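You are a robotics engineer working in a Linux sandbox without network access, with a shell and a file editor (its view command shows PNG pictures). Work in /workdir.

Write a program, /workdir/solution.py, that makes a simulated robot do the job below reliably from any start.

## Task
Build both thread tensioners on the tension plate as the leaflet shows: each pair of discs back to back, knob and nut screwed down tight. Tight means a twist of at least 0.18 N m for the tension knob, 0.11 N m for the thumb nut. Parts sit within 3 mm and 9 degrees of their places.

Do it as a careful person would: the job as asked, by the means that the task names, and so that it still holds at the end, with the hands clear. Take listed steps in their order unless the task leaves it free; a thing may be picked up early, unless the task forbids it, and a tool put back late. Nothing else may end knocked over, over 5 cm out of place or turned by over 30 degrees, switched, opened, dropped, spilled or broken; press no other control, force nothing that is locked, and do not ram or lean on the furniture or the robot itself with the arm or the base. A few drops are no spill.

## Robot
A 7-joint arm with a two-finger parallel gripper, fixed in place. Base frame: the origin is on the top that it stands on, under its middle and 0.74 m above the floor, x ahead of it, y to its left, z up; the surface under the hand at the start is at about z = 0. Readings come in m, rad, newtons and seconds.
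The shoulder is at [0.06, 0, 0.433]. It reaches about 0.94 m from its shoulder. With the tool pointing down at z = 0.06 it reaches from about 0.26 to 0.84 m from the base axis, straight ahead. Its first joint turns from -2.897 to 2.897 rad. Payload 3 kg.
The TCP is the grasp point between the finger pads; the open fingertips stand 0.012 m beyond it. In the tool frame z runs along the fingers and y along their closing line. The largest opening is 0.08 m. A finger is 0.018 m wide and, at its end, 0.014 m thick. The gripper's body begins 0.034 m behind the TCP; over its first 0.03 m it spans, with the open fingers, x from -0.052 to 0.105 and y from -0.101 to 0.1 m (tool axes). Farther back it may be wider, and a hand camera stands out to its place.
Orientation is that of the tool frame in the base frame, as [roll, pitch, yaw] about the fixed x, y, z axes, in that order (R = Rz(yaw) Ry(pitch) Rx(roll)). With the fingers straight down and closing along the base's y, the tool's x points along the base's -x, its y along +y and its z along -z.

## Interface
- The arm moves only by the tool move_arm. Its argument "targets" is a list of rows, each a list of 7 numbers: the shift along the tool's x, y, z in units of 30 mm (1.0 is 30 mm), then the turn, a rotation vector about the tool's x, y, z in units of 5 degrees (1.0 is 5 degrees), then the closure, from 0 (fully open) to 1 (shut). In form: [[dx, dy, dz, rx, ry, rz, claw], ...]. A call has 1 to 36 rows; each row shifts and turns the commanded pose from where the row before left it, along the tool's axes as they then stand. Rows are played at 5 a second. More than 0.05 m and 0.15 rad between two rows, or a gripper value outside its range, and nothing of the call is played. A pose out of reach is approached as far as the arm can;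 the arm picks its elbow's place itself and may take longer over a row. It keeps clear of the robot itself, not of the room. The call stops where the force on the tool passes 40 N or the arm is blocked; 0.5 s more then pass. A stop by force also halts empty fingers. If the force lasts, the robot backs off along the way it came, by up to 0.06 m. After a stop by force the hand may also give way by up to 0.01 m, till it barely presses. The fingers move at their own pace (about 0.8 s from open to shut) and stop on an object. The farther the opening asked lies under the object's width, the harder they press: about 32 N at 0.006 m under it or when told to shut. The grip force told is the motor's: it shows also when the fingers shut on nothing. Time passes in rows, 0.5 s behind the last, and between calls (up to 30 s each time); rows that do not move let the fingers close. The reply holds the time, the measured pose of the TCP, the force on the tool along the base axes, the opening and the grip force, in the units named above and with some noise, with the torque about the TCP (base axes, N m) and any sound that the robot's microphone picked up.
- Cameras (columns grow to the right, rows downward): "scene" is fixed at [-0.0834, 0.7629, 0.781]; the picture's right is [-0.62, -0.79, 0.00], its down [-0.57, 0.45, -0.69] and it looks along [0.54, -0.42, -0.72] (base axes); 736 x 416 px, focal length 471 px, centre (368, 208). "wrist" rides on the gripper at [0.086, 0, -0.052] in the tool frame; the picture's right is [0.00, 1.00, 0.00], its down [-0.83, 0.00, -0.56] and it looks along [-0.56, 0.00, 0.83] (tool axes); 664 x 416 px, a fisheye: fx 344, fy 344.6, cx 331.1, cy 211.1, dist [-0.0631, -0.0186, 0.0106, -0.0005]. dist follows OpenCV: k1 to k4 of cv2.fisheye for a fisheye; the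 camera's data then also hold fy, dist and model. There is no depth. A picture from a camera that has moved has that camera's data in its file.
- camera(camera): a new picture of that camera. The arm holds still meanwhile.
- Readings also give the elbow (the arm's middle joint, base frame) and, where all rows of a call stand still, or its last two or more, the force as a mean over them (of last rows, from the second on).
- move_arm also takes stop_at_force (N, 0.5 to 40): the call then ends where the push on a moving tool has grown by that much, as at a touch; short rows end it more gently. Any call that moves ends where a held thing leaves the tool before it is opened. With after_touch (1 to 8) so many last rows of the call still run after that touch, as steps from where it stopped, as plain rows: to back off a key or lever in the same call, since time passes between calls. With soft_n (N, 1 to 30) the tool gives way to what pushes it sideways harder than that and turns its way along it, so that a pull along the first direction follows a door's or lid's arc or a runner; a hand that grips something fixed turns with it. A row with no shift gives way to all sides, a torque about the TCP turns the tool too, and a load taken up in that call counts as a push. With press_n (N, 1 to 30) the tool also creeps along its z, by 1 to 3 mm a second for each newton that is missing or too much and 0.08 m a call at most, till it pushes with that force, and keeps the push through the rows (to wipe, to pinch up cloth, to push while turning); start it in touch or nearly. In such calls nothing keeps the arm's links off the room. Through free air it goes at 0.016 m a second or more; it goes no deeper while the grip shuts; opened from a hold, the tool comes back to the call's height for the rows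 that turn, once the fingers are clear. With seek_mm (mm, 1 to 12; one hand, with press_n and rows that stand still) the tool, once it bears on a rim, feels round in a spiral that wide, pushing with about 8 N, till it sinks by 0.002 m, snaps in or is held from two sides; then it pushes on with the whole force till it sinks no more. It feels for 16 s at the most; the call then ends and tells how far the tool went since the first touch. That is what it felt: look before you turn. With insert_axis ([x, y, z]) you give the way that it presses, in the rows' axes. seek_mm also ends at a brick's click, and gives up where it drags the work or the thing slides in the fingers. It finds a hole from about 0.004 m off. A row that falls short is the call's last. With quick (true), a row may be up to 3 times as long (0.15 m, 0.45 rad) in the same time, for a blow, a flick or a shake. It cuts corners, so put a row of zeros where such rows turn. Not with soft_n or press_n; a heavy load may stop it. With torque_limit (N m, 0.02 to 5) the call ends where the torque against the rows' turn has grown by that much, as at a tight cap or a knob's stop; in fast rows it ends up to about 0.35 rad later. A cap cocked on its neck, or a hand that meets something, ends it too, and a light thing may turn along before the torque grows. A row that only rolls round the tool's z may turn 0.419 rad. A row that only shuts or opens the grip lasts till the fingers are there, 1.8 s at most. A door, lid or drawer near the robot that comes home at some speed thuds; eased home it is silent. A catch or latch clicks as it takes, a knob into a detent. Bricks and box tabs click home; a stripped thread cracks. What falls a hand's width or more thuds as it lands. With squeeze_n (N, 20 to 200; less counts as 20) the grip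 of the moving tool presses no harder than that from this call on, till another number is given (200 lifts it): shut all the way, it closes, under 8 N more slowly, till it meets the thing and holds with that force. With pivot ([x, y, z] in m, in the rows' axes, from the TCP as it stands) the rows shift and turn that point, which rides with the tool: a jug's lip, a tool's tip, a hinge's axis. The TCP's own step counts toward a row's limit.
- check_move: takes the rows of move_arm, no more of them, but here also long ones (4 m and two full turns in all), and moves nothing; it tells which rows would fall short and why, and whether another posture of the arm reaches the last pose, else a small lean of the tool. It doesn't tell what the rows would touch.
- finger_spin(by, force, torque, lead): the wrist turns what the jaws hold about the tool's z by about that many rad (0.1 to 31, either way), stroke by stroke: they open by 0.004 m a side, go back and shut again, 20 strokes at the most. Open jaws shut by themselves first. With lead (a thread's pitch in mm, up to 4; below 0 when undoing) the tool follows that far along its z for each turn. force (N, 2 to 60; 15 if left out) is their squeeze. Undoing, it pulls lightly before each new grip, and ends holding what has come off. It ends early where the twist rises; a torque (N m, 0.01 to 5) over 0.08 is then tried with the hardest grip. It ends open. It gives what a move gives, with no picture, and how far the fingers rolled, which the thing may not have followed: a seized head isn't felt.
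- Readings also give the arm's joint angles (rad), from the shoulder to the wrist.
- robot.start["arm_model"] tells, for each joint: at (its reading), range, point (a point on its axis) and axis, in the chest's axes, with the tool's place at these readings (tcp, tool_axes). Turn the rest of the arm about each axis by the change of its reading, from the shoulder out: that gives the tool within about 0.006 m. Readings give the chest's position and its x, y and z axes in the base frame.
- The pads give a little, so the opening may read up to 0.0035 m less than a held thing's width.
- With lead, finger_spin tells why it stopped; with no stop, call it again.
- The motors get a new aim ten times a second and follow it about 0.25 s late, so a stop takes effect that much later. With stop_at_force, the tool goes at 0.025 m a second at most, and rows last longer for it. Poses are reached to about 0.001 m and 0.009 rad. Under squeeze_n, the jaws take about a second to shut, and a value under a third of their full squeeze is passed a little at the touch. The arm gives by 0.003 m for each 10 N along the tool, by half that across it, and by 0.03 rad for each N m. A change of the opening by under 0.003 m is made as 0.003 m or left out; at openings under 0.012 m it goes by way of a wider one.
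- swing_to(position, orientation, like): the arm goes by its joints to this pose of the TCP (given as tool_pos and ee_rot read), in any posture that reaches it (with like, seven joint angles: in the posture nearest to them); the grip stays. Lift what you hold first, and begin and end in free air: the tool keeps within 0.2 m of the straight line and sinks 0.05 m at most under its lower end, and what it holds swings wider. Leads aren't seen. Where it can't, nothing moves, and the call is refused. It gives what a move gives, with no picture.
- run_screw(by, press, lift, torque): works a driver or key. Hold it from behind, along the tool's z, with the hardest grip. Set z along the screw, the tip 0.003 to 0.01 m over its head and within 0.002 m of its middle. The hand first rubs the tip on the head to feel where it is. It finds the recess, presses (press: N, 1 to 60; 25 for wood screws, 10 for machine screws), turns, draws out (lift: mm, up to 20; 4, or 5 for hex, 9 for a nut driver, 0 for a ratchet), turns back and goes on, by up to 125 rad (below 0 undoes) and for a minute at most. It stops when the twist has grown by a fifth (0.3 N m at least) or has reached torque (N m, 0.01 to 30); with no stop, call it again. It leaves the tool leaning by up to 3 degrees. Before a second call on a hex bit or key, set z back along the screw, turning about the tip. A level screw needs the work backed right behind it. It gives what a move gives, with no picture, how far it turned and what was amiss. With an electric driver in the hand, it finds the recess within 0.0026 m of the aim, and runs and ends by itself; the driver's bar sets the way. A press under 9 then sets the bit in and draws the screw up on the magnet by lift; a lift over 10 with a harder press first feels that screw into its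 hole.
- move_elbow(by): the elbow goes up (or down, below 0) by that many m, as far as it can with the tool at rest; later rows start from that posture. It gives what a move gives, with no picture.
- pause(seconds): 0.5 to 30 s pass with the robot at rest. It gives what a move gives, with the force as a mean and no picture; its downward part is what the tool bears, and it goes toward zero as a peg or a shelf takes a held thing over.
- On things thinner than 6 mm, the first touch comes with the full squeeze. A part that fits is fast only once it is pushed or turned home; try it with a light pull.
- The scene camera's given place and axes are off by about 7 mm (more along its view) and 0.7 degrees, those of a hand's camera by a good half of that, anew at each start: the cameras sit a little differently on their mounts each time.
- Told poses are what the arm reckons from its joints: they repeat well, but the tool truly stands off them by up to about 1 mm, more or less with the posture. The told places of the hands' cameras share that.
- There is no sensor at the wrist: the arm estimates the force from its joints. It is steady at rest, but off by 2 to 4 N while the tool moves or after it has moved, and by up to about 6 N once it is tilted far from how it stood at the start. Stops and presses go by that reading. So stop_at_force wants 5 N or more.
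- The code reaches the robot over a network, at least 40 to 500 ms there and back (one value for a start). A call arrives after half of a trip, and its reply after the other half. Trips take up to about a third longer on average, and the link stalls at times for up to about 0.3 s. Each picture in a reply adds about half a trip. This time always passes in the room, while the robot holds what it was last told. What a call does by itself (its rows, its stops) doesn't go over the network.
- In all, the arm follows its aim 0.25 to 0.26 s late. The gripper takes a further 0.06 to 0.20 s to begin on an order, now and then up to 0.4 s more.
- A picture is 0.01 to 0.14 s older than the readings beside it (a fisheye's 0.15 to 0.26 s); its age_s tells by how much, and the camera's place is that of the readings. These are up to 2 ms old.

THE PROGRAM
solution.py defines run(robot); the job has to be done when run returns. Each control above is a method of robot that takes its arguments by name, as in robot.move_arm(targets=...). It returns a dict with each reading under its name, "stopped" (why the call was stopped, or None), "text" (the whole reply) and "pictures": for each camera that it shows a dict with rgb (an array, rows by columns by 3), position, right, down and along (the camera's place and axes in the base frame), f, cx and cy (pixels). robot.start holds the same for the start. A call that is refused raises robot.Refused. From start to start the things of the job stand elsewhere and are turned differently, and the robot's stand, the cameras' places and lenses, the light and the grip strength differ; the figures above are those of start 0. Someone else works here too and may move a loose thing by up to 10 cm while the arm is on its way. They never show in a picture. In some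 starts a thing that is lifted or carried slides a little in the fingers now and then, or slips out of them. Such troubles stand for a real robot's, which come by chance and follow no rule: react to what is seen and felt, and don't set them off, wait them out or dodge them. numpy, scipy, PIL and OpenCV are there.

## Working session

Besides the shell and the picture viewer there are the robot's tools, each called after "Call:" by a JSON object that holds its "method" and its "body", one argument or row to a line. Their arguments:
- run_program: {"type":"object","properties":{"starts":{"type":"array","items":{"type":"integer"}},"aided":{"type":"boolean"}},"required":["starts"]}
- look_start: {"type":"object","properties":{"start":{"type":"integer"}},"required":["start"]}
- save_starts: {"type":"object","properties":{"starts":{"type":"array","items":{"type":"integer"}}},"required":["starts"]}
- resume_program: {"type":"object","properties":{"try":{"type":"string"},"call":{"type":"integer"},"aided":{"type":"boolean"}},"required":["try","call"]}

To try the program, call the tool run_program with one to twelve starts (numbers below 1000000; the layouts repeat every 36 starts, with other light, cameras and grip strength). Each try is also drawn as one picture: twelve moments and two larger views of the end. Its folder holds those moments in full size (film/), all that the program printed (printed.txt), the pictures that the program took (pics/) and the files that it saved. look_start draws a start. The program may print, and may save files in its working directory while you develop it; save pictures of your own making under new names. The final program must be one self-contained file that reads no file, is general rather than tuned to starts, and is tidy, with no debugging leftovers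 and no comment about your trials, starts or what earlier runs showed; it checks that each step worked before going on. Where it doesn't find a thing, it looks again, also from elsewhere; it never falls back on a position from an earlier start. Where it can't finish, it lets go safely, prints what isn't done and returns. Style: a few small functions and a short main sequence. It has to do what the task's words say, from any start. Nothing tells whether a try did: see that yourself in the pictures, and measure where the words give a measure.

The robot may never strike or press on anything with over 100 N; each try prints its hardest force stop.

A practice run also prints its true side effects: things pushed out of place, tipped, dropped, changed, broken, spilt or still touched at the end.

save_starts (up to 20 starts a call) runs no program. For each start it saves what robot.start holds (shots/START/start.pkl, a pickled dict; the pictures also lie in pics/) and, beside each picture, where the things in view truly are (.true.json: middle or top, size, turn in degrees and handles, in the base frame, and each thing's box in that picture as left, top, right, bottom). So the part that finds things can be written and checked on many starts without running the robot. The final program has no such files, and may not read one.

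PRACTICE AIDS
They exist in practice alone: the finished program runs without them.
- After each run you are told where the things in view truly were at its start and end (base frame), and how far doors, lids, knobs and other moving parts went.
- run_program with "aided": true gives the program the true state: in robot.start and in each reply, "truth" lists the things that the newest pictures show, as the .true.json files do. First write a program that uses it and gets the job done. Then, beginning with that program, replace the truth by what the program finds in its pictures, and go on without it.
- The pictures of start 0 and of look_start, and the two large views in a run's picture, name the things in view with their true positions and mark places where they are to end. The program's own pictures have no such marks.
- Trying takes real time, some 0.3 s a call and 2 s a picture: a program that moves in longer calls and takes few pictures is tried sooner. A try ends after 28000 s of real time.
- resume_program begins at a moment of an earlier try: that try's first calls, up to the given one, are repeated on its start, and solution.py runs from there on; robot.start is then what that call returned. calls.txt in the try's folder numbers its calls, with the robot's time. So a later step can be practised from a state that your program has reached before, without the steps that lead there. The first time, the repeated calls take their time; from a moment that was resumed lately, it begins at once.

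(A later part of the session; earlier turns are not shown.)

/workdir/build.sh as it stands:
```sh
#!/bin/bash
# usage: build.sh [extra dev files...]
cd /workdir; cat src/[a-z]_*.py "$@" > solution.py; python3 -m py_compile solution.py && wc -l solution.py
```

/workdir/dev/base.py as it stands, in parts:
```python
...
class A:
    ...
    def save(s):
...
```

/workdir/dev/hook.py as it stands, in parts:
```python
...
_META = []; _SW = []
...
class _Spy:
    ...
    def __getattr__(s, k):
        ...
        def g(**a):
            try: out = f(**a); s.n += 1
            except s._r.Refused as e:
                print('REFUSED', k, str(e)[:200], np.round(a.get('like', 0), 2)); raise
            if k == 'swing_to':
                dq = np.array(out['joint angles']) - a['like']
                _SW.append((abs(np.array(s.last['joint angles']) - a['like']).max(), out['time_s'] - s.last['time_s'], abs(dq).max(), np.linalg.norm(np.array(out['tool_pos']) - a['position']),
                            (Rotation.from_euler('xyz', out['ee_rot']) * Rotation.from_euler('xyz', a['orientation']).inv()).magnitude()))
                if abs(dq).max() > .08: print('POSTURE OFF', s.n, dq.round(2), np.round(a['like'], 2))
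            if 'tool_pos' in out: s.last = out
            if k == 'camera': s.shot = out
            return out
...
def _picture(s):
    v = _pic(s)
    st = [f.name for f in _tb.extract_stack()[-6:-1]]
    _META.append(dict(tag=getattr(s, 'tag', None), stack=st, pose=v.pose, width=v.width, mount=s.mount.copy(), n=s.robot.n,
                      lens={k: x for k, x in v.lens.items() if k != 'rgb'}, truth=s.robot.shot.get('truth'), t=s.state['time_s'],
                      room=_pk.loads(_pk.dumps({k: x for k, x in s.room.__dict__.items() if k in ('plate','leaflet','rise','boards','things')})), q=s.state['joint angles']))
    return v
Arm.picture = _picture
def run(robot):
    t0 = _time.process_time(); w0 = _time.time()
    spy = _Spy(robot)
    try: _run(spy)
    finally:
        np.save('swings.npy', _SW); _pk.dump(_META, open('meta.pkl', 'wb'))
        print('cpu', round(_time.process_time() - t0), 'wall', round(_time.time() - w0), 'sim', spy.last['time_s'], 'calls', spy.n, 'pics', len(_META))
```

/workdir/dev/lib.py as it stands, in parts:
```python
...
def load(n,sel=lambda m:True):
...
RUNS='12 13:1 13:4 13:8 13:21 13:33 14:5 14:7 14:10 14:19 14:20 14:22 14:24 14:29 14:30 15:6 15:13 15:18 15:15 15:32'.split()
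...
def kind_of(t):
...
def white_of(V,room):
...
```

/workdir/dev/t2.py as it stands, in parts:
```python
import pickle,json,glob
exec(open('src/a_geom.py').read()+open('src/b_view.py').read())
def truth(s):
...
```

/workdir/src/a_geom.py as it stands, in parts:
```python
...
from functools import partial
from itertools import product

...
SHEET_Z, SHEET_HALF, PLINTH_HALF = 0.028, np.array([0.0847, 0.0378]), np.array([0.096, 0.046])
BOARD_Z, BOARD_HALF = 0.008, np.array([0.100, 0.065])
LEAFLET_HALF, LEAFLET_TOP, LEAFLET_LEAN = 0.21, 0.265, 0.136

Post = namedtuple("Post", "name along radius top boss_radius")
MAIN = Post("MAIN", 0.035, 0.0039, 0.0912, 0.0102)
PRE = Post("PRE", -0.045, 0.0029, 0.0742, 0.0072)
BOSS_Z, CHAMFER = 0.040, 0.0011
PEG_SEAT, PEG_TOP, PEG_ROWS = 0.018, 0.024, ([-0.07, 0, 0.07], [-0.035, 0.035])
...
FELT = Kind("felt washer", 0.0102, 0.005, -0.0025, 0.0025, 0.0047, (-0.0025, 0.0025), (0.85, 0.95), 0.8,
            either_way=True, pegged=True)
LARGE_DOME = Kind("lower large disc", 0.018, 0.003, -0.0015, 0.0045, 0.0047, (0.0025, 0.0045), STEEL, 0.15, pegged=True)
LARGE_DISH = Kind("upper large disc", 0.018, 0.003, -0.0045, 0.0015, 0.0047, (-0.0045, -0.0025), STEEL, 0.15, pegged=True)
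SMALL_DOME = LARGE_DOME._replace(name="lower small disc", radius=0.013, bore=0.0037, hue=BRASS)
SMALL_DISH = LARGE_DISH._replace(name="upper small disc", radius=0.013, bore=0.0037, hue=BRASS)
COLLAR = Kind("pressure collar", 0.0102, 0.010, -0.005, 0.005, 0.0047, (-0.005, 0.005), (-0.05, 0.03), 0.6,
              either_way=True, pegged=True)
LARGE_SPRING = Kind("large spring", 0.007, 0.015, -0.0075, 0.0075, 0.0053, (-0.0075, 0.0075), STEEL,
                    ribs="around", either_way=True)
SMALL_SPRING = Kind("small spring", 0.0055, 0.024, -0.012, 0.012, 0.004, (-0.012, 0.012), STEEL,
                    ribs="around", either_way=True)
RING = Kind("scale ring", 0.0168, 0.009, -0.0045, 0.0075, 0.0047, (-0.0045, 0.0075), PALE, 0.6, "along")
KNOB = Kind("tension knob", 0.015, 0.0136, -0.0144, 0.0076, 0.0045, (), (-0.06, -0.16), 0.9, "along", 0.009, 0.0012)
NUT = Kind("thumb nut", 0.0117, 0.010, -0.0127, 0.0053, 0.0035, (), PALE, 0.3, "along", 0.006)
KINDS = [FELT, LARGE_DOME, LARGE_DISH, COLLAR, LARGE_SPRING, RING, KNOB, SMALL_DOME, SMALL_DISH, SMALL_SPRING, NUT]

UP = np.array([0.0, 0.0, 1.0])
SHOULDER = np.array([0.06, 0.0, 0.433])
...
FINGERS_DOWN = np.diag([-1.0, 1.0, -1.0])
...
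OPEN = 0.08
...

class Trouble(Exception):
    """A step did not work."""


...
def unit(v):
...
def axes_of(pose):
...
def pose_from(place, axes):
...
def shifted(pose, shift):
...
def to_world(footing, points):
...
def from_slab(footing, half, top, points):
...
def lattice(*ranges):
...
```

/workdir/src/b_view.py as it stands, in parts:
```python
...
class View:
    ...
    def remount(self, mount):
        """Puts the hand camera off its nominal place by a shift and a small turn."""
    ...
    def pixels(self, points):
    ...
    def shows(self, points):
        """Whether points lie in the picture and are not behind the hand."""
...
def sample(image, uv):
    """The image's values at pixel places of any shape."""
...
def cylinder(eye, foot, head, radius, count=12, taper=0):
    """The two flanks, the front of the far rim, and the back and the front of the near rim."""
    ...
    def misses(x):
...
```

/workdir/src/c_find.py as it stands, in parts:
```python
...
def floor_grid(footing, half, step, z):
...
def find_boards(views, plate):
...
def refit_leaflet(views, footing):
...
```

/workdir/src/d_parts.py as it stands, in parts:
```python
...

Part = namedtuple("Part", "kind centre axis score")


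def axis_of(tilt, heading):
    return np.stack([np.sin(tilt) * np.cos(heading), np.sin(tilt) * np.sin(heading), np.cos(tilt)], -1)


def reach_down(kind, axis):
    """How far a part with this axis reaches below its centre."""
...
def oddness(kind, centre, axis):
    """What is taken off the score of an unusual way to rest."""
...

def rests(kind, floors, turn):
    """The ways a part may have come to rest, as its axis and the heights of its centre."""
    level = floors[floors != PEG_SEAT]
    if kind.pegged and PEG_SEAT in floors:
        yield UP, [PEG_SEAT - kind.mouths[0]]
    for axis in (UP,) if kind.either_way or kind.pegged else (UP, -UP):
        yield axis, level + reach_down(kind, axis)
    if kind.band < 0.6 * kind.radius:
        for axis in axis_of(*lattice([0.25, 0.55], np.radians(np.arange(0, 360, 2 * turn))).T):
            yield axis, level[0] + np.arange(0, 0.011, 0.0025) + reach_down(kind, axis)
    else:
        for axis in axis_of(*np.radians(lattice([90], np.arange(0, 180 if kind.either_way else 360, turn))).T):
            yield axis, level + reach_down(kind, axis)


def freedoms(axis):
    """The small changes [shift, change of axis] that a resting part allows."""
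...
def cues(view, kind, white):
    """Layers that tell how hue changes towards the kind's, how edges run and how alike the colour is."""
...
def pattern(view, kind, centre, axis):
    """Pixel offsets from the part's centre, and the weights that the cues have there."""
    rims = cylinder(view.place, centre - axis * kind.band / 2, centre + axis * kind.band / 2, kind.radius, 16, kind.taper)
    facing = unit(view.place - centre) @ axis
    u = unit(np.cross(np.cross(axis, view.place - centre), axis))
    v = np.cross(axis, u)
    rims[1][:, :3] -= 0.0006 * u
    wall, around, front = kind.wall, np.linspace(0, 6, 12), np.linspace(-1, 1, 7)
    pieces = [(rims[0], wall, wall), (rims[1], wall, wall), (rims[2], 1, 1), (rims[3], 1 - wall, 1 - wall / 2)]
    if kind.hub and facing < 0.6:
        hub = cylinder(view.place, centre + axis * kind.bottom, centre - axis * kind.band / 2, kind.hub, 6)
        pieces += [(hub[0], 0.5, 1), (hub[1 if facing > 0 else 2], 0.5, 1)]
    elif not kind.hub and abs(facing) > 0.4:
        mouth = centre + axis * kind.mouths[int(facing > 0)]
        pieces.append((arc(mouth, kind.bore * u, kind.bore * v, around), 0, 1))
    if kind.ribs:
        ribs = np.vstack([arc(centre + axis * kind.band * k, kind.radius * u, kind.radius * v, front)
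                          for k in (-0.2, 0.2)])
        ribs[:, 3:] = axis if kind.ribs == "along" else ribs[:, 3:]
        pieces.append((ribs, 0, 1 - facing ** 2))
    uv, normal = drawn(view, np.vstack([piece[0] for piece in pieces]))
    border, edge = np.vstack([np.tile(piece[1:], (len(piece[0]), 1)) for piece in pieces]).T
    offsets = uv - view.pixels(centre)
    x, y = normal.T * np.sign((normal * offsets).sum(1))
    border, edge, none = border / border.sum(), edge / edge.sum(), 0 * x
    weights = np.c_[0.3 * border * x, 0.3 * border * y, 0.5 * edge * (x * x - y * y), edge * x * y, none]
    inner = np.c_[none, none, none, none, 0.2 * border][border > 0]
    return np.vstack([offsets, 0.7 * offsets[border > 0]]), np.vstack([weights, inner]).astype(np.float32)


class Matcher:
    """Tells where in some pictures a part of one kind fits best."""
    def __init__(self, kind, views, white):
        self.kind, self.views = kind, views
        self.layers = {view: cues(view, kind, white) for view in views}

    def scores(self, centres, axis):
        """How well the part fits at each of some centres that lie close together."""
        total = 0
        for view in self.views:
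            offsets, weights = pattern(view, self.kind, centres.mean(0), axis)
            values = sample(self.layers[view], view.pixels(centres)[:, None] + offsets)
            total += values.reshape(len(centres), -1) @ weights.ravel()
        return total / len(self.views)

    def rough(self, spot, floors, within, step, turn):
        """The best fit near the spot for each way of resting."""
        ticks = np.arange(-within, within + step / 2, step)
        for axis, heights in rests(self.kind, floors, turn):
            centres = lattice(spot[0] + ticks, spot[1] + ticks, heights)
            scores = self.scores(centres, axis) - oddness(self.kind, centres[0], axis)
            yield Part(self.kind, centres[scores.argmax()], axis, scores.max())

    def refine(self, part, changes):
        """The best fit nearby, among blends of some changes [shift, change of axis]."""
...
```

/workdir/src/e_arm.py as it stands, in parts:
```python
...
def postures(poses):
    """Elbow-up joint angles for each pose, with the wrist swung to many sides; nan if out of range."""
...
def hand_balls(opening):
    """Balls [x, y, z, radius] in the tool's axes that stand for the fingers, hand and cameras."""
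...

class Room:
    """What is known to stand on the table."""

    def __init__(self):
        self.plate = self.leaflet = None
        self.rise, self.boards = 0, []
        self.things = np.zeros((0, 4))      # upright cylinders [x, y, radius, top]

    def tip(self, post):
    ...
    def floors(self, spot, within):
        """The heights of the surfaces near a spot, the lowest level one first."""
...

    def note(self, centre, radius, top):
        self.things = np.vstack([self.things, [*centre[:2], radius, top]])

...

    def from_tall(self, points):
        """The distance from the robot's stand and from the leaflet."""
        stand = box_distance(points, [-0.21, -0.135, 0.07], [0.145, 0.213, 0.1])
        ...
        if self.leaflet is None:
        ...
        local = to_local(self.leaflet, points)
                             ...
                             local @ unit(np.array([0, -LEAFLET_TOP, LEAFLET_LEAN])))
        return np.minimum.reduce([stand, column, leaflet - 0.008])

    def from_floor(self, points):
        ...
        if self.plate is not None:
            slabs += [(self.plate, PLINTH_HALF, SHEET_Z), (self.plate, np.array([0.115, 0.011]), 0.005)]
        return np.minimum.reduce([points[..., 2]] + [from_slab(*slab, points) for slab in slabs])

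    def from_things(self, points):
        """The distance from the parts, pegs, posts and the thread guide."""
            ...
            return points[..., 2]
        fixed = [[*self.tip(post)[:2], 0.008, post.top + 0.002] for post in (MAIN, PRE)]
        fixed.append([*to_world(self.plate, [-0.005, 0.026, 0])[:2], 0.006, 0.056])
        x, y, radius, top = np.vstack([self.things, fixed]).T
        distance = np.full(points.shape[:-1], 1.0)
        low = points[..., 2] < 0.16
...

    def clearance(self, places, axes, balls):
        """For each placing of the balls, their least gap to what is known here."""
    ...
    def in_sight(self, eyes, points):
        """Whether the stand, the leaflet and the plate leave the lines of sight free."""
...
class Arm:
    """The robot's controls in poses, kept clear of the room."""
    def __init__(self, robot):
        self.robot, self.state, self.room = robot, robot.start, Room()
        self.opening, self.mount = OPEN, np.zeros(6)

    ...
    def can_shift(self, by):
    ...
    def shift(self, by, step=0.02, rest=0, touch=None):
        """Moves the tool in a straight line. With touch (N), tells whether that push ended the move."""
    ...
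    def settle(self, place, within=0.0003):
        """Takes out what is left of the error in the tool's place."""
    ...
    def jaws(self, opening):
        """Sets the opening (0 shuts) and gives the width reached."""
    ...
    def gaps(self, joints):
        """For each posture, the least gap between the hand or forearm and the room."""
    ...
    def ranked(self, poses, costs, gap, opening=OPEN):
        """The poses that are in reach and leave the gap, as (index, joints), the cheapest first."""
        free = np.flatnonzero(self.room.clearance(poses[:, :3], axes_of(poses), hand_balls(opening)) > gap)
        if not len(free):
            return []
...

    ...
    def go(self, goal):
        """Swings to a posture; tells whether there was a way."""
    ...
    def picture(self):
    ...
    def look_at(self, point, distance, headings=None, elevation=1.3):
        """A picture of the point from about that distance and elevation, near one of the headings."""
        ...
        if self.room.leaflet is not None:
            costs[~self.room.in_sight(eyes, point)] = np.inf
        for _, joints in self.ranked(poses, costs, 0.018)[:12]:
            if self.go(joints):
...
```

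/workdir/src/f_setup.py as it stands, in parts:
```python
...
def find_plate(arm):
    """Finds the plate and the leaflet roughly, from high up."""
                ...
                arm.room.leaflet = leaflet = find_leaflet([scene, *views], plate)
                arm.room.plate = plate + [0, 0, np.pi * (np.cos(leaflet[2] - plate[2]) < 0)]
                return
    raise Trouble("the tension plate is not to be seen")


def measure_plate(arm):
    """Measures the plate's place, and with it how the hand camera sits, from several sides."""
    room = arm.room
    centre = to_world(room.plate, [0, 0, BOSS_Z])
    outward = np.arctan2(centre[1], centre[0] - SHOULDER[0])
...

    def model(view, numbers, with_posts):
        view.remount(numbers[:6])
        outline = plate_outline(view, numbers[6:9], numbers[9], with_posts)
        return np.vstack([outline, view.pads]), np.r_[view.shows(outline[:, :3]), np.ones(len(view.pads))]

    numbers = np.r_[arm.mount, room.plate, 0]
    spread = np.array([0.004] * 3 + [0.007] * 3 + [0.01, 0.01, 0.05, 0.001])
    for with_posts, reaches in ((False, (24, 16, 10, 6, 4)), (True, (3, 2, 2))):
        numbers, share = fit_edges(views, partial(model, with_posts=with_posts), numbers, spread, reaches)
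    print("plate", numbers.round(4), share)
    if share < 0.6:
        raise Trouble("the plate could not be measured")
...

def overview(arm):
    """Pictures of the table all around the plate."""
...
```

```bash
cd /workdir && python3 - <<'E'
s=open('src/d_parts.py').read()
s=s.replace('''    pieces = [(rims[0], wall, wall), (rims[1], wall, wall), (rims[2], 1, 1), (rims[3], 1 - wall, 1 - wall / 2)]
''','''    smooth = abs(facing) if kind.ribs == "around" else wall
    pieces = [(rims[0], wall, smooth), (rims[1], wall, wall), (rims[2], 1, 1), (rims[3], 1 - wall, 1 - wall / 2)]
''')
s=s.replace('''        hub = cylinder(view.place, centre + axis * kind.bottom, centre - axis * kind.band / 2, kind.hub, 6)
        pieces += [(hub[0], 0.5, 1), (hub[1 if facing > 0 else 2], 0.5, 1)]
    elif not kind.hub and abs(facing) > 0.4:
''','''        hub = cylinder(view.place, centre + axis * kind.bottom, centre - axis * kind.band / 2, kind.hub, 10)
        pieces += [(hub[i], 0.3, 1) for i in ((0, 1) if facing > 0 else (0, 2, 3))]
    if facing < -0.4 or facing > 0.4 and not kind.hub:
''')
s=s.replace("for k in (-0.2, 0.2)])","for k in (-0.25, 0, 0.25)])")
s=s.replace('''        self.layers = {view: cues(view, kind, white) for view in views}
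''','''        self.layers = [cues(view, kind, white) for view in views]
''').replace('''        for view in self.views:
''','''        for view, layers in zip(self.views, self.layers):
''').replace("sample(self.layers[view],","sample(layers,")
s=s.replace('''    def rough(self, spot, floors, within, step, turn):
        """The best fit near the spot for each way of resting."""
        ticks = np.arange(-within, within + step / 2, step)
        for axis, heights in rests(self.kind, floors, turn):
            centres = lattice(spot[0] + ticks, spot[1] + ticks, heights)
            scores = self.scores(centres, axis) - oddness(self.kind, centres[0], axis)
            yield Part(self.kind, centres[scores.argmax()], axis, scores.max())
''','''    def rough(self, spot, floors):
        """The best fit near the spot for each way of resting."""
        around = lattice(*[np.arange(-0.018, 0.0181, 0.0015)] * 2, [0])
        around = around[np.linalg.norm(around, axis=1) < 0.018] + spot * [1, 1, 0]
        for axis, heights in rests(self.kind, floors):
            centres = np.vstack([around + height * UP for height in heights])
            scores = self.scores(centres, axis) - oddness(self.kind, centres[0], axis)
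            yield Part(self.kind, centres[scores.argmax()], axis, scores.max())
''')
s=s.replace("def rests(kind, floors, turn):","def rests(kind, floors):").replace("np.arange(0, 360, 2 * turn)","np.arange(0, 360, 36)").replace("else 360, turn)","else 360, 15)")
s+='''

def identify(views, white, kinds, spot, floors):
    """The part that fits best near a spot."""
    matchers = {kind: Matcher(kind, views, white) for kind in kinds}
    searches = {kind: matcher.rough(spot, floors) for kind, matcher in matchers.items()}
    fits = best_first(next(search) for search in searches.values())
    fits = best_first(fits + [other for fit in fits if fit.score > fits[0].score - 0.2 for other in searches[fit.kind]])
    return best_first(matchers[fit.kind].refine(fit, freedoms(fit.axis))
                      for fit in fits[:8] if fit.score > fits[0].score - 0.15)[0]
'''
s=s.replace('''def axis_of(''','''def best_first(parts):
    return sorted(parts, key=lambda part: -part.score)


def axis_of(''')
open('src/d_parts.py','w').write(s)

s=open('src/a_geom.py').read()
s=s.replace("0.0076, 0.0045, (),","0.0076, 0.0045, (-0.0144,),").replace("0.0053, 0.0035, (),","0.0053, 0.0035, (-0.0127,),")
s=s.replace('''KINDS = [FELT, LARGE_DOME, LARGE_DISH, COLLAR, LARGE_SPRING, RING, KNOB, SMALL_DOME, SMALL_DISH, SMALL_SPRING, NUT]
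''','''
# A post's lead is its thread's pitch in mm; its torque (N m) lies well above what the task calls tight.
Post = namedtuple("Post", "name along radius top boss_radius lead torque stack")
MAIN = Post("MAIN", 0.035, 0.0039, 0.0912, 0.0102, 1.25, 0.3,
            (FELT, LARGE_DOME, LARGE_DISH, COLLAR, LARGE_SPRING, RING, KNOB))
PRE = Post("PRE", -0.045, 0.0029, 0.0742, 0.0072, 1.0, 0.18, (SMALL_DOME, SMALL_DISH, SMALL_SPRING, NUT))
KINDS = MAIN.stack + PRE.stack
''').replace('''Post = namedtuple("Post", "name along radius top boss_radius")
MAIN = Post("MAIN", 0.035, 0.0039, 0.0912, 0.0102)
PRE = Post("PRE", -0.045, 0.0029, 0.0742, 0.0072)
''','')
open('src/a_geom.py','w').write(s)

s=open('src/e_arm.py').read()
i=s.index('    def note(self'); j=s.index('    def from_tall')
s=s[:i]+s[j:]
s=s.replace('''        self.things = np.zeros((0, 4))      # upright cylinders [x, y, radius, top]
''','''        self.loose, self.mounted = {}, {}
''')
s=s.replace('''        fixed = [[*self.tip(post)[:2], 0.008, post.top + 0.002] for post in (MAIN, PRE)]
        fixed.append([*to_world(self.plate, [-0.005, 0.026, 0])[:2], 0.006, 0.056])
        x, y, radius, top = np.vstack([self.things, fixed]).T
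''','''        things = [[*self.tip(post), post.radius - 0.001] for post in (MAIN, PRE)]
        things += [[*peg, 0.006] for peg in [*self.pegs, to_world(self.plate, GUIDE_TOP)]]
        things += [bulk(part) for part in [*self.loose.values(), *self.mounted.values()]]
        x, y, top, radius = np.vstack(things).T
''')
s=s.replace('''class Room:''','''def bulk(part):
    """Upright cylinders [x, y, top, radius] that enclose a part."""
    kind, top = part.kind, part.centre[2] + reach_down(part.kind, -part.axis)
    return [[*(part.centre + along * part.axis)[:2], top, kind.radius + 0.001]
            for along in (0.7 * kind.bottom, 0, 0.7 * kind.top)]


class Room:''')
s=s.replace('''        free = np.flatnonzero(self.room.clearance(poses[:, :3], axes_of(poses), hand_balls(opening)) > gap)
''','''        gaps = self.room.clearance(poses[:, :3], axes_of(poses), hand_balls(opening))
        free, costs = np.flatnonzero(gaps > gap), costs + 0.001 / np.maximum(gaps, gap)
''')
s=s.replace('''            costs[~self.room.in_sight(eyes, point)] = np.inf
''','''            around = lattice([-0.008, 0.008], [-0.008, 0.008], [-0.008]) + point
            costs += 3 * np.mean(~self.room.in_sight(eyes[:, None], around), 1) + 3 * ~self.room.in_sight(eyes, point)
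''')
s=s.replace("self.opening, self.mount = OPEN, np.zeros(6)","self.opening, self.mount, self.white = OPEN, np.zeros(6), np.zeros(2)")
s=s.replace('''        return np.minimum.reduce([stand, column, leaflet - 0.008])''','''        return np.minimum.reduce([stand, column, leaflet - 0.008])''')
open('src/e_arm.py','w').write(s)
s=open('src/a_geom.py').read()
s=s.replace("BOSS_Z, CHAMFER = 0.040, 0.0011","BOSS_Z, CHAMFER, GUIDE_TOP = 0.040, 0.0011, [-0.005, 0.026, 0.056]")
open('src/a_geom.py','w').write(s)

s=open('src/f_setup.py').read()
s=s.replace('''                arm.room.plate = plate + [0, 0, np.pi * (np.cos(leaflet[2] - plate[2]) < 0)]
                return
''','''                arm.room.plate = plate + [0, 0, np.pi * (np.cos(leaflet[2] - plate[2]) < 0)]
                return views
''').replace('''    room = arm.room
    centre = to''','''    room, far_views = arm.room, find_plate(arm)
    centre = to''').replace('''    print("plate", numbers.round(4), share)
''','').replace('''numbers[6:9], numbers[9]


''','''numbers[6:9], numbers[9]
    room.leaflet = refit_leaflet([view.remount(arm.mount) for view in far_views + views], room.leaflet)
    sheet = to_world(room.plate, lattice(np.linspace(-0.08, 0.08, 20), np.linspace(-0.033, 0.033, 9), [SHEET_Z]))
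    arm.white = np.median(np.vstack([sample(view.tint, view.pixels(sheet))[view.shows(sheet), 1:] for view in views]), 0)


''')
open('src/f_setup.py','w').write(s)
E
cat > src/g_stock.py <<'E'
# ---------------------------------------------------------------- keeping track of the parts

def strange_spots(views, room):
    """Spots around the plate whose colour differs from the wood next to them, the plainest first."""
    grid, total = floor_grid(room.plate, 0.6, 0.002, 0.012)[:, 90:-90], 1e-9
    cluttered = (from_slab(room.plate, PLINTH_HALF, 1, grid) < 0.005) | (room.from_tall(grid) < 0.012)
    cluttered |= from_slab(room.plate, TABS_HALF, 1, grid) < 0.002
    grid[from_slab(room.plate, PLINTH_HALF, 1, grid) < 0, 2] = SHEET_Z + 0.008
    for view in views:
        seen = view.shows(grid) & (unit(view.place - grid)[..., 2] > 0.6)
        seen[seen] = room.in_sight(view.place, grid[seen])
        tint = (sample(view.tint, view.pixels(grid)) - [4, 0, 0]) * [30, 100, 100]
        tint = np.clip(tint + 110, 0, 255).astype(np.uint8)
        wood = np.where((seen & ~cluttered)[..., None], tint, np.median(tint[seen], 0).astype(np.uint8))
        weight = seen / np.linalg.norm(view.place - grid, axis=-1) ** 6
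        total += np.dstack([tint - cv2.medianBlur(wood, 31).astype(float), seen]) * weight[..., None]
    off = cv2.GaussianBlur(total[..., :3] / total[..., 3:], (0, 0), 1.5)
    off[..., 1] -= np.clip(off[..., 1], 0, 40)
    strength = np.linalg.norm(off, axis=-1) * np.where(cluttered, 0.3, 1)
    return grid[strength > 5][np.argsort(-strength[strength > 5])]


def apart(a, b):
    return np.linalg.norm(a[..., :2] - b[..., :2], axis=-1)


def inspect(arm, spot, kinds, pairs):
    """What lies at a spot, judged from a pair of close pictures, and from more if it lies oddly."""
    def shown(view):
        around = spot + lattice([-0.02, 0.02], [-0.02, 0.02], [0])
        return view.shows(around).all() and arm.room.in_sight(view.place, around).all()

    views = next((pair for at, pair in pairs if apart(at, spot) < 0.045 and all(map(shown, pair))
                  or apart(at, spot) < 0.02), None)
    if views is None:
        first = arm.look_at(spot, 0.14, elevation=1.2)
        views = [first, arm.look_at(spot, 0.14, first.pose[3] + np.array([1.5, -1.5]), 0.95)]
        pairs.append((spot, views))
    part = identify(views, arm.white, kinds, spot, arm.room.floors(spot, 0.02))
    if part.score > FAIR and (part.axis[2] < 0.999 or part.score < SURE):
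        ends = np.arctan2(part.axis[1], part.axis[0]) + np.array([[0.4], [0.4 + np.pi]])
        views = views + [arm.look_at(part.centre, 0.13, heading, 0.85) for heading in ends]
        part = identify(views, arm.white, kinds, part.centre, arm.room.floors(part.centre, 0.008))
    return part, views


def search(arm, wanted):
    """Surveys the table and inspects what stands out, until the wanted kinds are all found."""
    room, pairs, views = arm.room, [], overview(arm)
    room.boards = find_boards(views, room.plate)
    spots = strange_spots(views, room)
    for _ in range(40):
        sure = [part for part in room.loose.values() if part.score > SURE] + list(room.mounted.values())
        for part in sure:
            spots = spots[apart(spots, part.centre) > part.kind.radius + 0.006]
        kinds = [kind for kind in KINDS if all(kind is not part.kind for part in sure)]
        if not len(spots) or not set(wanted) & set(kinds):
            return
        with suppress(Trouble):
            part, views = inspect(arm, spots[0], kinds, pairs)
            rivals = [other for other in room.loose.values() if other.kind is part.kind
                      or apart(other.centre, part.centre) < 0.8 * max(other.kind.radius, part.kind.radius)]
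            if part.score > max([FAIR] + [other.score for other in rivals]):
                for other in rivals:
                    del room.loose[other.kind]
                room.loose[part.kind] = part._replace(views=views)
        spots = spots[apart(spots, spots[0]) > 0.012]


E
cat > src/h_hand.py <<'E'
# ---------------------------------------------------------------- handling the parts
# A hold is a part with its centre and axis given in the tool's axes.

def in_hand(pose, part):
    axes = axes_of(pose)
    return part._replace(centre=(part.centre - pose[:3]) @ axes, axis=part.axis @ axes)


def in_room(pose, hold):
    axes = axes_of(pose)
    return hold._replace(centre=pose[:3] + axes @ hold.centre, axis=axes @ hold.axis)


def grip_width(hold):
    return hold.kind.band if abs(hold.axis[1]) > 0.7 else 2 * hold.kind.radius


def upright_poses(hold, centres, yaw):
    """Poses from all sides that put the held part upright at each of the centres."""
    index, heading = lattice(np.arange(len(centres)), yaw + np.radians(np.arange(0, 360, 15))).T
    pitch = np.arctan2(hold.axis[0], -hold.axis[2])
    poses = np.c_[centres[index.astype(int)], heading, pitch + 0 * heading, 0 * heading]
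    poses[:, :3] -= axes_of(poses) @ hold.centre
    return poses


def grasps(part, yaw):
    """Poses with the part's band between the pads, and their costs."""
    spin, pitch, aside, depth = lattice(np.radians(np.arange(0, 360, 15)), GRIP_PITCHES,
                                        [0, -0.003, 0.003, -0.006, 0.006], [0.006, 0.0075, 0.009]).T
    poses, costs = [], []
    for axis in (part.axis, -part.axis)[:1 + part.kind.either_way]:
        lean = [np.arctan2(axis[1], axis[0]) if abs(axis[2]) < 0.999 else yaw, np.arccos(axis[2])]
        turns = Rotation.from_euler("ZY", lean) * Rotation.from_euler("ZY", np.c_[spin, pitch])
        axes = turns.as_matrix() @ FINGERS_DOWN
        fair = (abs(axes[:, 2, 1]) < 0.17) & (axes[:, 2, 2] < -0.55)
        places = part.centre - axes[:, :, 0] * aside[:, None] - axes[:, :, 2] * depth[:, None]
        poses += [pose_from(*frame) for frame in zip(places[fair], axes[fair])]
        costs += list((1.5 * abs(pitch) + 2 * abs(axes[:, 2, 1]) + 2e4 * aside ** 2 + 7e4 * (depth - 0.006) ** 2)[fair])
    return np.reshape(poses, (-1, 6)), np.array(costs)


def seat(post, kind):
    """The height of a part's centre in the finished stack."""
    below = post.stack[:post.stack.index(kind)]
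    return BOSS_Z + sum(other.mouths[1] - other.mouths[0] for other in below) - kind.mouths[0]


def mountings(arm, post, hold):
    """Poses in which the held part can be let go on its post, and their costs."""
    kind, tip = hold.kind, arm.room.tip(post)
    entry = tip[2] - kind.mouths[0]
    if not kind.hub:
        heights = np.arange(seat(post, kind) + 0.003, entry - 0.01, 0.002)
    else:
        heights = [seat(post, kind)] * bool(hold.axis[2] < -0.999 and abs(hold.centre[0]) < 0.001)
    poses = upright_poses(hold, lattice(tip[:1], tip[1:2], heights), arm.room.plate[2])
    return poses, 30 * poses[:, 2]


def stagings(arm, hold):
    """Poses in which the held part can be stood on a free spot, and their costs."""
    room, height = arm.room, 0.001 - hold.kind.bottom
    table = to_world(room.plate, lattice(np.arange(-0.3, 0.31, 0.04), np.arange(-0.2, 0.1, 0.04), [0]))
    slabs = [from_slab(board, BOARD_HALF, 1, table) for board in room.boards]
    space = np.minimum.reduce([*slabs, from_slab(room.plate, PLINTH_HALF, 1, table) - 0.02,
                               room.from_things(table), room.from_tall(table) - 0.12])
    table = table[np.argsort(abs(apart(table, SHOULDER) - 0.5) - 8 * np.minimum(space, 0.06))[:3]]
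    sheet = to_world(room.plate, [[-0.005, -0.02, SHEET_Z], [-0.07, -0.022, SHEET_Z], [0.072, -0.02, SHEET_Z]])
    poses = upright_poses(hold, np.vstack([table, sheet]) + height * UP, room.plate[2])
    return poses, 30 * poses[:, 2]


def approaches(arm, poses, costs, opening, height):
    """Those poses that the hand can come down to from that height above, the best first."""
    for index, joints in arm.ranked(poses, costs, 0.0008, opening) if len(poses) else []:
        above = postures(shifted(poses[index], height(poses[index]) * UP)[None])[0]
        change = np.nan_to_num(abs(above - joints).max(1), nan=np.inf)
        if change.min() < 0.4 and arm.gaps(above[[change.argmin()]])[0] > 0.003:
            yield poses[index], above[change.argmin()]


def hover(arm, ways):
    """Goes above the first of the poses that it can get to, and gives that pose."""
    for pose, above in islice(ways, 12):
        if arm.go(above) and arm.can_shift(pose[:3] - arm.pose[:3]):
            return pose
    raise Trouble("the hand cannot get there")


def usable_grasps(arm, part, goals):
    """The ways to take a part after which one of goals(hold) can be reached."""
    opening, usable = 2 * part.kind.radius + LEEWAY, {}
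    for pose, above in approaches(arm, *grasps(part, arm.room.plate[2]), opening, lambda _: HOVER):
        hold = in_hand(pose, part)
        key = tuple(np.round([hold.axis[0], hold.centre[0]], 3))
        if key not in usable:
            usable[key] = any(approaches(arm, *goals(hold), opening, lambda _: HOVER))
        if usable[key]:
            yield pose, above


def check_grip(arm, hold):
    if not -0.0037 < arm.state["width"] - grip_width(hold) < 0.0015:
        raise Trouble(f"the {hold.kind.name} is not between the fingers")


def take(arm, part, ways):
    """Looks at a part once more, takes it and lifts it; gives the hold."""
    arm.jaws(2 * part.kind.radius + LEEWAY)
    pose = hover(arm, ways)
    view = arm.picture()
    now = Matcher(part.kind, [view], arm.white).refine(part, freedoms(part.axis)[:2])
    log("again", part.kind.name, (now.centre - part.centre) * 1e3, now.score, part.score)
    if now.score < 0.6 * part.score or apart(now.centre, part.centre) > 0.003:
        raise Trouble(f"the {part.kind.name} is no longer where it was")
    now = Matcher(part.kind, [*part.views, view], arm.white).refine(part, freedoms(part.axis))
    place = pose[:3] + now.centre - part.centre
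    arm.settle(place + (HOVER - 0.005) * UP, 0.001)
    if arm.shift(place - arm.pose[:3], 0.004, touch=9):
        raise Trouble(f"the fingers met something at the {part.kind.name}")
    arm.settle(place)
    hold = in_hand(arm.pose, now)
    hold = hold._replace(centre=hold.centre * [1, 0, 1], axis=unit(hold.axis * [1, 0, 1]))
    arm.jaws(0)
    log("hold", hold.centre * 1e3, hold.axis, arm.state["width"], arm.state["grasp_force"], pose)
    check_grip(arm, hold)
    arm.shift(0.05 * UP, 0.008)
    check_grip(arm, hold)
    arm.hold = hold; arm.picture()
    return hold


def let_go(arm, hold, rise):
    arm.jaws(grip_width(hold) + LEEWAY)
    arm.hold = None
    arm.shift(rise * UP, 0.015)


def stand_down(arm, hold):
    """Stands the held part upright on a free spot and measures it there."""
    ways = approaches(arm, *stagings(arm, hold), grip_width(hold) + LEEWAY, lambda _: HOVER)
    pose = hover(arm, ways)
    check_grip(arm, hold)
    arm.shift(pose[:3] - arm.pose[:3], 0.003, touch=7)
    spot = in_room(arm.pose, hold).centre
    let_go(arm, hold, 0.05)
    part, views = inspect(arm, spot, [hold.kind], [])
    if part.score > SURE:
        arm.room.loose[hold.kind] = part._replace(views=views)


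def over_post(arm, post, hold):
    """Brings the held part over the post. Gives the tool's places at the tip and for letting go."""
    def entry(pose):
        return pose[:3] + arm.room.tip(post) - in_room(pose, hold).centre - hold.kind.mouths[0] * UP

    ways = approaches(arm, *mountings(arm, post, hold), grip_width(hold) + LEEWAY,
                      lambda pose: entry(pose)[2] + 0.025 - pose[2])
    pose = hover(arm, ways)
    arm.picture()
    check_grip(arm, hold)
    return entry(arm.pose), pose[2]


def thread(arm, post, hold):
    """Slips the held part over the post, feeling for the hole if it misses."""
    entry, release = over_post(arm, post, hold)
    for offset in to_world([0, 0, arm.pose[3]], FEELERS):
        arm.settle(entry + offset + 0.002 * UP)
        blocked = arm.shift(-0.009 * UP, 0.0015, touch=7)
        log("poke", offset * 1e3, blocked, (arm.pose[:3] - entry) * 1e3, arm.state["force"], arm.state["width"])
        check_grip(arm, hold)
        if not blocked:
            break
        arm.shift((entry[2] + 0.002 - arm.pose[2]) * UP)
    else:
        raise Trouble(f"the {hold.kind.name} does not go over the post")
    blocked = arm.shift(np.r_[(entry + offset)[:2], release] - arm.pose[:3], 0.004, touch=10)
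    log("down", blocked, (arm.pose[:3] - entry) * 1e3, arm.pose[2] - release, arm.state["force"])
    arm.picture()
    let_go(arm, hold, entry[2] + 0.025 - arm.pose[2])


def screw(arm, post, hold):
    """Sets the held knob or nut on the post and screws it down tight."""
    entry, final = over_post(arm, post, hold)
    arm.settle(entry + 0.002 * UP)
    blocked = arm.shift(-0.008 * UP, 0.001, touch=7)
    log("set", blocked, (arm.pose[:3] - entry) * 1e3, arm.state["force"])
    for _ in range(4):
        arm.state = arm.robot.finger_spin(by=25, force=15, lead=post.lead, torque=post.torque)
        log("spin", arm.state["stopped"], (arm.pose[:3] - entry) * 1e3, arm.pose[2] - final, arm.state["text"][-300:])
        if "torque" in (arm.state["stopped"] or ""):
            break
    let_go(arm, hold, 0.04)


def mount(arm, post, kind):
    """One attempt to bring a part a step nearer to its place."""
    room = arm.room
    if kind not in room.loose:
        search(arm, [kind])
    if kind not in room.loose:
        raise Trouble(f"the {kind.name} is not to be seen")
    part = room.loose[kind]
    for other in room.loose.values():
        if other.centre[2] > part.centre[2] and apart(other.centre, part.centre) < 0.9 * (other.kind.radius + kind.radius):
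            part = other
    del room.loose[part.kind]
    ways = list(islice(usable_grasps(arm, part, partial(mountings, arm, post)), 12)) if part.kind is kind else []
    if not ways:
        return stand_down(arm, take(arm, part, usable_grasps(arm, part, partial(stagings, arm))))
    (screw if kind.hub else thread)(arm, post, take(arm, part, ways))
    arm.picture()
    room.mounted[kind] = Part(kind, np.r_[room.tip(post)[:2], seat(post, kind)], UP, 1)


def run(robot):
    arm = Arm(robot)
    arm.shift(max(0.38 - arm.pose[2], 0) * UP)
    measure_plate(arm)
    search(arm, KINDS)
    for post in (MAIN, PRE):
        for kind in post.stack:
            for _ in range(5):
                try:
                    mount(arm, post, kind)
                except Trouble as trouble:
                    log("TROUBLE", trouble)
                    arm.jaws(arm.state["width"] + LEEWAY)
                    arm.shift(0.04 * UP)
                    arm.picture()
                if kind in arm.room.mounted:
                    break
            else:
                print("Not done:", kind.name)
                break
E
python3 - <<'E'
s=open('/workdir/src/a_geom.py').read()
s=s.replace('''BOARD_Z, BOARD_HALF''','''TABS_HALF = np.array([0.115, 0.011])
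BOARD_Z, BOARD_HALF''',1)
s=s.replace('''

class Trouble''','''
FAIR, SURE = 0.3, 0.47      # scores of a possible and of a certain match
HOVER, LEEWAY = 0.037, 0.008
GRIP_PITCHES = np.radians([-45, -40, -36, -20, -10, 0, 10, 20, 30, 40, 50, 70])
FEELERS = 0.0013 * np.array([[0, 0, 0], [1, 0, 0], [-1, 0, 0], [0.5, 0.9, 0], [-0.5, 0.9, 0], [-0.5, -0.9, 0],
                             [0.5, -0.9, 0], [2, 0, 0], [-2, 0, 0], [3, 0, 0], [-3, 0, 0]])


class Trouble''')
open('/workdir/src/a_geom.py','w').write(s)
s=open('/workdir/src/e_arm.py').read()
s=s.replace("np.array([0.115, 0.011])","TABS_HALF")
open('/workdir/src/e_arm.py','w').write(s)
s=open('/workdir/src/d_parts.py').read()
s=s.replace('namedtuple("Part", "kind centre axis score")','namedtuple("Part", "kind centre axis score views", defaults=[()])')
open('/workdir/src/d_parts.py','w').write(s)
s=open('/workdir/dev/hook.py').read()
s=s.replace("('plate','leaflet','rise','boards','things')","('plate','leaflet','rise','boards')").replace("q=s.state['joint angles']))","""q=s.state['joint angles'], white=s.white,
                      loose=[(p.kind.name, *p[1:4]) for p in s.room.loose.values()], mounted=[p.name for p in s.room.mounted],
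                      hold=getattr(s, 'hold', None) and (s.hold.kind.name, *s.hold[1:3])))
    v.index = len(_META) - 1
    if getattr(s, 'hold', None) and _META[-1]['truth']:
        t = min(_META[-1]['truth'], key=lambda t: np.linalg.norm(t['centre'] - v.pose[:3]) + (t['size'][0] > .05) + ('post' in t['name'])); k = s.hold.kind
        log('   true in hand', t['name'], ((t['centre'] - v.pose[:3]) @ v.tool - s.hold.centre - s.hold.axis * (k.top + k.bottom) / 2) * 1e3, t['tilt'], 'pic', v.index)""")
s=s.replace("def run(robot):","""_LOG = []; _ROB = []
def log(*a):
    f = lambda x: np.round(x, 4 if abs(x) < .1 else 2) if isinstance(x, (float, np.floating)) else np.round(x, 2) if isinstance(x, np.ndarray) else x
    line = f'{_ROB[0].n:4d} {_ROB[0].last["time_s"]:6.0f} ' + ' '.join(str(f(x)) for x in a).replace('\\n', ' | '); _LOG.append(line)
    if str(a[0]).isupper(): print(line[:200])
_inspect = inspect
def inspect(arm, spot, kinds, pairs):
    part, views = _inspect(arm, spot, kinds, pairs); k = part.kind
    T = _META[views[0].index]['truth']; e = ''
    if T:
        c = part.centre + part.axis * (k.top + k.bottom) / 2
        t = min(T, key=lambda t: np.linalg.norm(t['centre'] - c)); e = (t['name'], ((c - t['centre']) * 1e3).round(1).tolist(), t['tilt'])
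    log('inspect', spot.round(3).tolist(), k.name, part.score, 'tilt', round(np.degrees(np.arccos(part.axis[2]))), [v.index for v in views], e)
    return part, views
def run(robot):""").replace("    spy = _Spy(robot)\n","    spy = _Spy(robot); _ROB.append(spy)\n").replace("        np.save('swings","        open('log.txt', 'w').write('\\n'.join(_LOG) + '\\n')\n        np.save('swings")
s=s.replace("print('REFUSED'","log('REFUSED'").replace("if abs(dq).max() > .08: print('POSTURE OFF'","if abs(dq).max() > .15: log('POSTURE OFF'")
s=s.replace("            if 'tool_pos' in out: s.last = out\n","            if isinstance(out, dict) and 'tool_pos' in out:\n                s.last = out\n                if out.get('stopped'): log('  stopped', k, out['stopped'])\n                if out.get('sound'): log('SOUND', out['sound'])\n")
open('/workdir/dev/hook.py','w').write(s)
E
./build.sh dev/hook.py; grep -rn "check_move" runs/*/calls.txt | head -3; grep -rn -i "fall short\|sound" runs/*/printed.txt | head -5
```

```text
1265 solution.py
runs/006_start2/calls.txt:17:17 15.1 s check_move
runs/006_start2/calls.txt:18:18 15.2 s check_move
runs/006_start2/calls.txt:19:19 15.2 s check_move
runs/006_start2/printed.txt:16:{'stopped': None, 'text': 'would fall short: row 9, 10, 11 (row 9: the arm is stretched; short by 0.039 m and 0.0 rad; no clear posture reaches the last pose from here)', 'would fall short': 'row 9, 10, 11 (row 9: the arm is stretched; short by 0.039 m and 0.0 rad; no clear posture reaches the last pose from here)', 'truth': [{'name': 'felt washer', 'centre': [0.372, -0.058, 0.021], 'size': [0.021, 0.02, 0.005], 'yaw': -138.0, 'tilt': 0, 'foot_top_z': [0.018, 0.023]}, {'name': 'large tension disc', 'centre': [0.475, 0.034, 0.017], 'size': [0.036, 0.036, 0.006], 'yaw': -138.0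, 'tilt': 180, 'foot_top_z': [0.014, 0.02]}, {'name': 'large tension disc', 'centre': [0.693, 0.302, 0.021], 'size': [0.036, 0.036, 0.006], 'yaw': -145.0, 'tilt': 0, 'foot_top_z': [0.018, 0.024]}, {'name': 'pressure collar', 'centre': [0.377, 0.04, 0.023], 'size': [0.021, 0.02, 0.01], 'yaw': -138.0, 'tilt': 0, 'foot_top_z': [0.018, 0.028]}, {'name': 'large coil spring', 'centre': [0.697, 0.515, 0.008], 'size': [0.014, 0.014, 0.015], 'yaw': -108.0, 'tilt': 0, 'foot_top_z': [0.0, 0.015]}, {'name': 'scale ring', 'centre': [0.446, -0.055, 0.006], 'size': [0.034, 0.032, 0.012], 'yaw': -98.0, 'tilt': 0, 'foot_top_z': [0.0, 0.012]}, {'name': 'small tension disc', 'centre': [0.789, 0.285, 0.017], 'size': [0.026, 0.026, 0.006], 'yaw': -145.0, 'tilt': 180, 'foot_top_z': [0.014, 0.02]}, {'name': 'small tension disc', 'centre': [0.428, 0.086, 0.021], 'size': [0.026, 0.026, 0.006], 'yaw': -138.0, 'tilt': 0, 'foot_top_z': [0.018, 0.024]}, {'name': 'small coil spring', 'centre': [0.544, 0.402, 0.012], 'size': [0.011, 0.011, 0.024], 'yaw': 140.0, 'tilt': 0, 'foot_top_z': [0.0, 0.024]}, {'name': 'tension knob', 'centre': [0.315, 0.129, 0.011], 'size': [0.031, 0.031, 0.022], 'yaw': -39.0, 'tilt': 0, 'foot_top_z': [0.0, 0.022]}, {'name': 'thumb nut', 'centre': [0.433, 0.362, 0.009], 'size': [0.025, 0.025, 0.018], 'yaw': 58.0, 'tilt': 0, 'foot_top_z': [0.0, 0.018]}, {'name': 'peg board', 'centre': [0.4, 0.014, 0.012], 'size': [0.2, 0.13, 0.024], 'yaw': -138.0, 'tilt': 0, 'foot_top_z': [0.0, 0.024]}, {'name': 'leaflet', 'centre': [0.649, -0.075, 0.133], 'size': [0.42, 0.193, 0.265], 'yaw': -129.0, 'tilt': 0, 'foot_top_z': [0.0, 0.265]}, {'name': 'peg board', 'centre': [0.769, 0.314, 0.012], 'size': [0.2, 0.13, 0.024], 'yaw': -145.0, 'tilt': 0, 'foot_top_z': [0.0, 0.024]}], 'pictures': {}}
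runs/006_start2/printed.txt:17:{'stopped': None, 'text': "would fall short: row 9, 10, 11 (row 9: the arm would meet the robot's body; short by 0.025 m and 0.017 rad; no clear posture reaches the last pose from here)", 'would fall short': "row 9, 10, 11 (row 9: the arm would meet the robot's body; short by 0.025 m and 0.017 rad; no clear posture reaches the last pose from here)", 'truth': [{'name': 'felt washer', 'centre': [0.372, -0.058, 0.021], 'size': [0.021, 0.02, 0.005], 'yaw': -138.0, 'tilt': 0, 'foot_top_z': [0.018, 0.023]}, {'name': 'large tension disc', 'centre': [0.475, 0.034, 0.017], 'size': [0.036, 0.036, 0.006], 'yaw': -138.0, 'tilt': 180, 'foot_top_z': [0.014, 0.02]}, {'name': 'large tension disc', 'centre': [0.693, 0.302, 0.021], 'size': [0.036, 0.036, 0.006], 'yaw': -145.0, 'tilt': 0, 'foot_top_z': [0.018, 0.024]}, {'name': 'pressure collar', 'centre': [0.377, 0.04, 0.023], 'size': [0.021, 0.02, 0.01], 'yaw': -138.0, 'tilt': 0, 'foot_top_z': [0.018, 0.028]}, {'name': 'large coil spring', 'centre': [0.697, 0.515, 0.008], 'size': [0.014, 0.014, 0.015], 'yaw': -108.0, 'tilt': 0, 'foot_top_z': [0.0, 0.015]}, {'name': 'scale ring', 'centre': [0.446, -0.055, 0.006], 'size': [0.034, 0.032, 0.012], 'yaw': -98.0, 'tilt': 0, 'foot_top_z': [0.0, 0.012]}, {'name': 'small tension disc', 'centre': [0.789, 0.285, 0.017], 'size': [0.026, 0.026, 0.006], 'yaw': -145.0, 'tilt': 180, 'foot_top_z': [0.014, 0.02]}, {'name': 'small tension disc', 'centre': [0.428, 0.086, 0.021], 'size': [0.026, 0.026, 0.006], 'yaw': -138.0, 'tilt': 0, 'foot_top_z': [0.018, 0.024]}, {'name': 'small coil spring', 'centre': [0.544, 0.402, 0.012], 'size': [0.011, 0.011, 0.024], 'yaw': 140.0, 'tilt': 0, 'foot_top_z': [0.0, 0.024]}, {'name': 'tension knob', 'centre': [0.315, 0.129, 0.011], 'size': [0.031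, 0.031, 0.022], 'yaw': -39.0, 'tilt': 0, 'foot_top_z': [0.0, 0.022]}, {'name': 'thumb nut', 'centre': [0.433, 0.362, 0.009], 'size': [0.025, 0.025, 0.018], 'yaw': 58.0, 'tilt': 0, 'foot_top_z': [0.0, 0.018]}, {'name': 'peg board', 'centre': [0.4, 0.014, 0.012], 'size': [0.2, 0.13, 0.024], 'yaw': -138.0, 'tilt': 0, 'foot_top_z': [0.0, 0.024]}, {'name': 'leaflet', 'centre': [0.649, -0.075, 0.133], 'size': [0.42, 0.193, 0.265], 'yaw': -129.0, 'tilt': 0, 'foot_top_z': [0.0, 0.265]}, {'name': 'peg board', 'centre': [0.769, 0.314, 0.012], 'size': [0.2, 0.13, 0.024], 'yaw': -145.0, 'tilt': 0, 'foot_top_z': [0.0, 0.024]}], 'pictures': {}}
```

```bash
cd /workdir && sed -i 's/^from itertools import product/from itertools import islice, product/' src/a_geom.py && cat >> dev/lib.py <<'E'
def log(*a): print(*a)
KN={k.name:k for k in KINDS}
class FakeRobot:
    start={'joint angles':[0,-.27,0,2.7,0,.68,0],'width':.04,'tool_pos':[.4,0,.3],'ee_rot':[3.14,0,3.14]}
def room_of(m):
    r=Room(); r.__dict__.update(m['room'])
    r.loose={KN[p[0]]:Part(KN[p[0]],*p[1:]) for p in m.get('loose',[])}
    for n in m.get('mounted',[]):
        k=KN[n]; post=MAIN if k in MAIN.stack else PRE; r.mounted[k]=Part(k,np.r_[r.tip(post)[:2],seat(post,k)],UP,1)
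    return r
E
cat > dev/t19.py <<'E'
from lib import *
from multiprocessing import Pool
np.set_printoptions(precision=1)
BB=pickle.load(open('/tmp/boards.pkl','rb'))
def one(r):
    cv2.setNumThreads(1); t0=time.time()
    V=load(r); arm=Arm(FakeRobot); arm.room=room=room_of(V[-1].m); white=white_of(V,room); room.boards=BB[r]
    fn=f'/tmp/parts{r}.pkl'
    if not os.path.exists(fn):
        sp=strange_spots([v for v in V if v.m['tag']=='survey'],room); P=[]
        for t,vs in pairs(V):
            c=np.array(t['centre']); k=kind_of(t); s=sp[apart(sp,c)<k.radius+.002]; s=s[0] if len(s) else (print('NOSPOT'),c)[1]
            p=identify(vs,white,KINDS,s,room.floors(s,.02)); P.append((k.name,*p[1:4]))
            if p.kind is not k: print(r,'WRONG',k.name,p.kind.name,p.score)
        pickle.dump(P,open(fn,'wb'))
    room.loose={KN[p[0]]:Part(KN[p[0]],*p[1:]) for p in pickle.load(open(fn,'rb'))}
    t1=time.time(); o=[]
    for post in (MAIN,PRE):
        for k in post.stack:
            part=room.loose.pop(k); arm.state['width']=2*k.radius+LEEWAY
            w=next(usable_grasps(arm,part,partial(mountings,arm,post)),None); mode=''
            if w is None: w=next(usable_grasps(arm,part,partial(stagings,arm)),None); mode='STAGE'
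            if w is None: o.append(k.name+' NONE')
            else:
                h=in_hand(w[0],part)
                if mode or abs(w[0][4])>.01 or abs(h.centre[0])>.001: o.append(f'{k.name} {mode} pitch {np.degrees(w[0][4]):.0f} rel {np.degrees(np.arcsin(h.axis[0])):.0f} {h.centre[::2]*1e3}')
            room.mounted[k]=Part(k,np.r_[room.tip(post)[:2],seat(post,k)],UP,1)
    print(r,round(t1-t0),round(time.time()-t1),'; '.join(o),flush=True)
Pool(2).map(one,sys.argv[1:] or RUNS,1)
E
export OMP_NUM_THREADS=1 OPENBLAS_NUM_THREADS=1; timeout 570 python3 dev/t19.py 12 13:1 13:21 14:19 14:22 15:18
```

```text
12 18 13 large spring  pitch -10 rel -10 [0.  7.5]; tension knob STAGE pitch 52 rel -40 [0. 6.]; thumb nut STAGE pitch 30 rel 30 [0. 6.]
13:21 16 12 scale ring NONE; small spring  pitch 45 rel -45 [-6.  9.]
14:19 WRONG small spring large spring 0.40039083707171086
14:19 15 14 large spring  pitch 20 rel 20 [-0.  9.]; small spring NONE
14:22 17 10 pressure collar  pitch 20 rel 20 [0. 6.]; large spring NONE; scale ring  pitch 14 rel -20 [-0.   7.5]; upper small disc  pitch 10 rel 10 [-0.  6.]
15:18 13 11 felt washer  pitch 10 rel 10 [0. 6.]; lower large disc  pitch 10 rel 10 [0.  7.5]; pressure collar  pitch 40 rel 40 [0. 6.]; tension knob NONE; upper small disc  pitch 30 rel 30 [-0.  6.]multiprocessing.pool.RemoteTraceback: 
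"""
Traceback (most recent call last):
  File "/workdir/dev/t19.py", line 20, in one
    part=room.loose.pop(k); arm.state['width']=2*k.radius+LEEWAY
KeyError: Kind(name='scale ring', radius=0.0168, band=0.009, bottom=-0.0045, top=0.0075, bore=0.0047, mouths=(-0.0045, 0.0075), hue=(0.05, -0.02), wall=0.6, ribs='along', hub=0, taper=0, either_way=False, pegged=False)
"""

The above exception was the direct cause of the following exception:

Traceback (most recent call last):
  File "/workdir/dev/t19.py", line 29, in <module>
    Pool(2).map(one,sys.argv[1:] or RUNS,1)
    ~~~~~~~~~~~^^^^^^^^^^^^^^^^^^^^^^^^^^^^
KeyError: Kind(name='scale ring', radius=0.0168, band=0.009, bottom=-0.0045, top=0.0075, bore=0.0047, mouths=(-0.0045, 0.0075), hue=(0.05, -0.02), wall=0.6, ribs='along', hub=0, taper=0, either_way=False, pegged=False)
```

```bash
cd /workdir && ./build.sh dev/hook.py
```

```text
1265 solution.py
```

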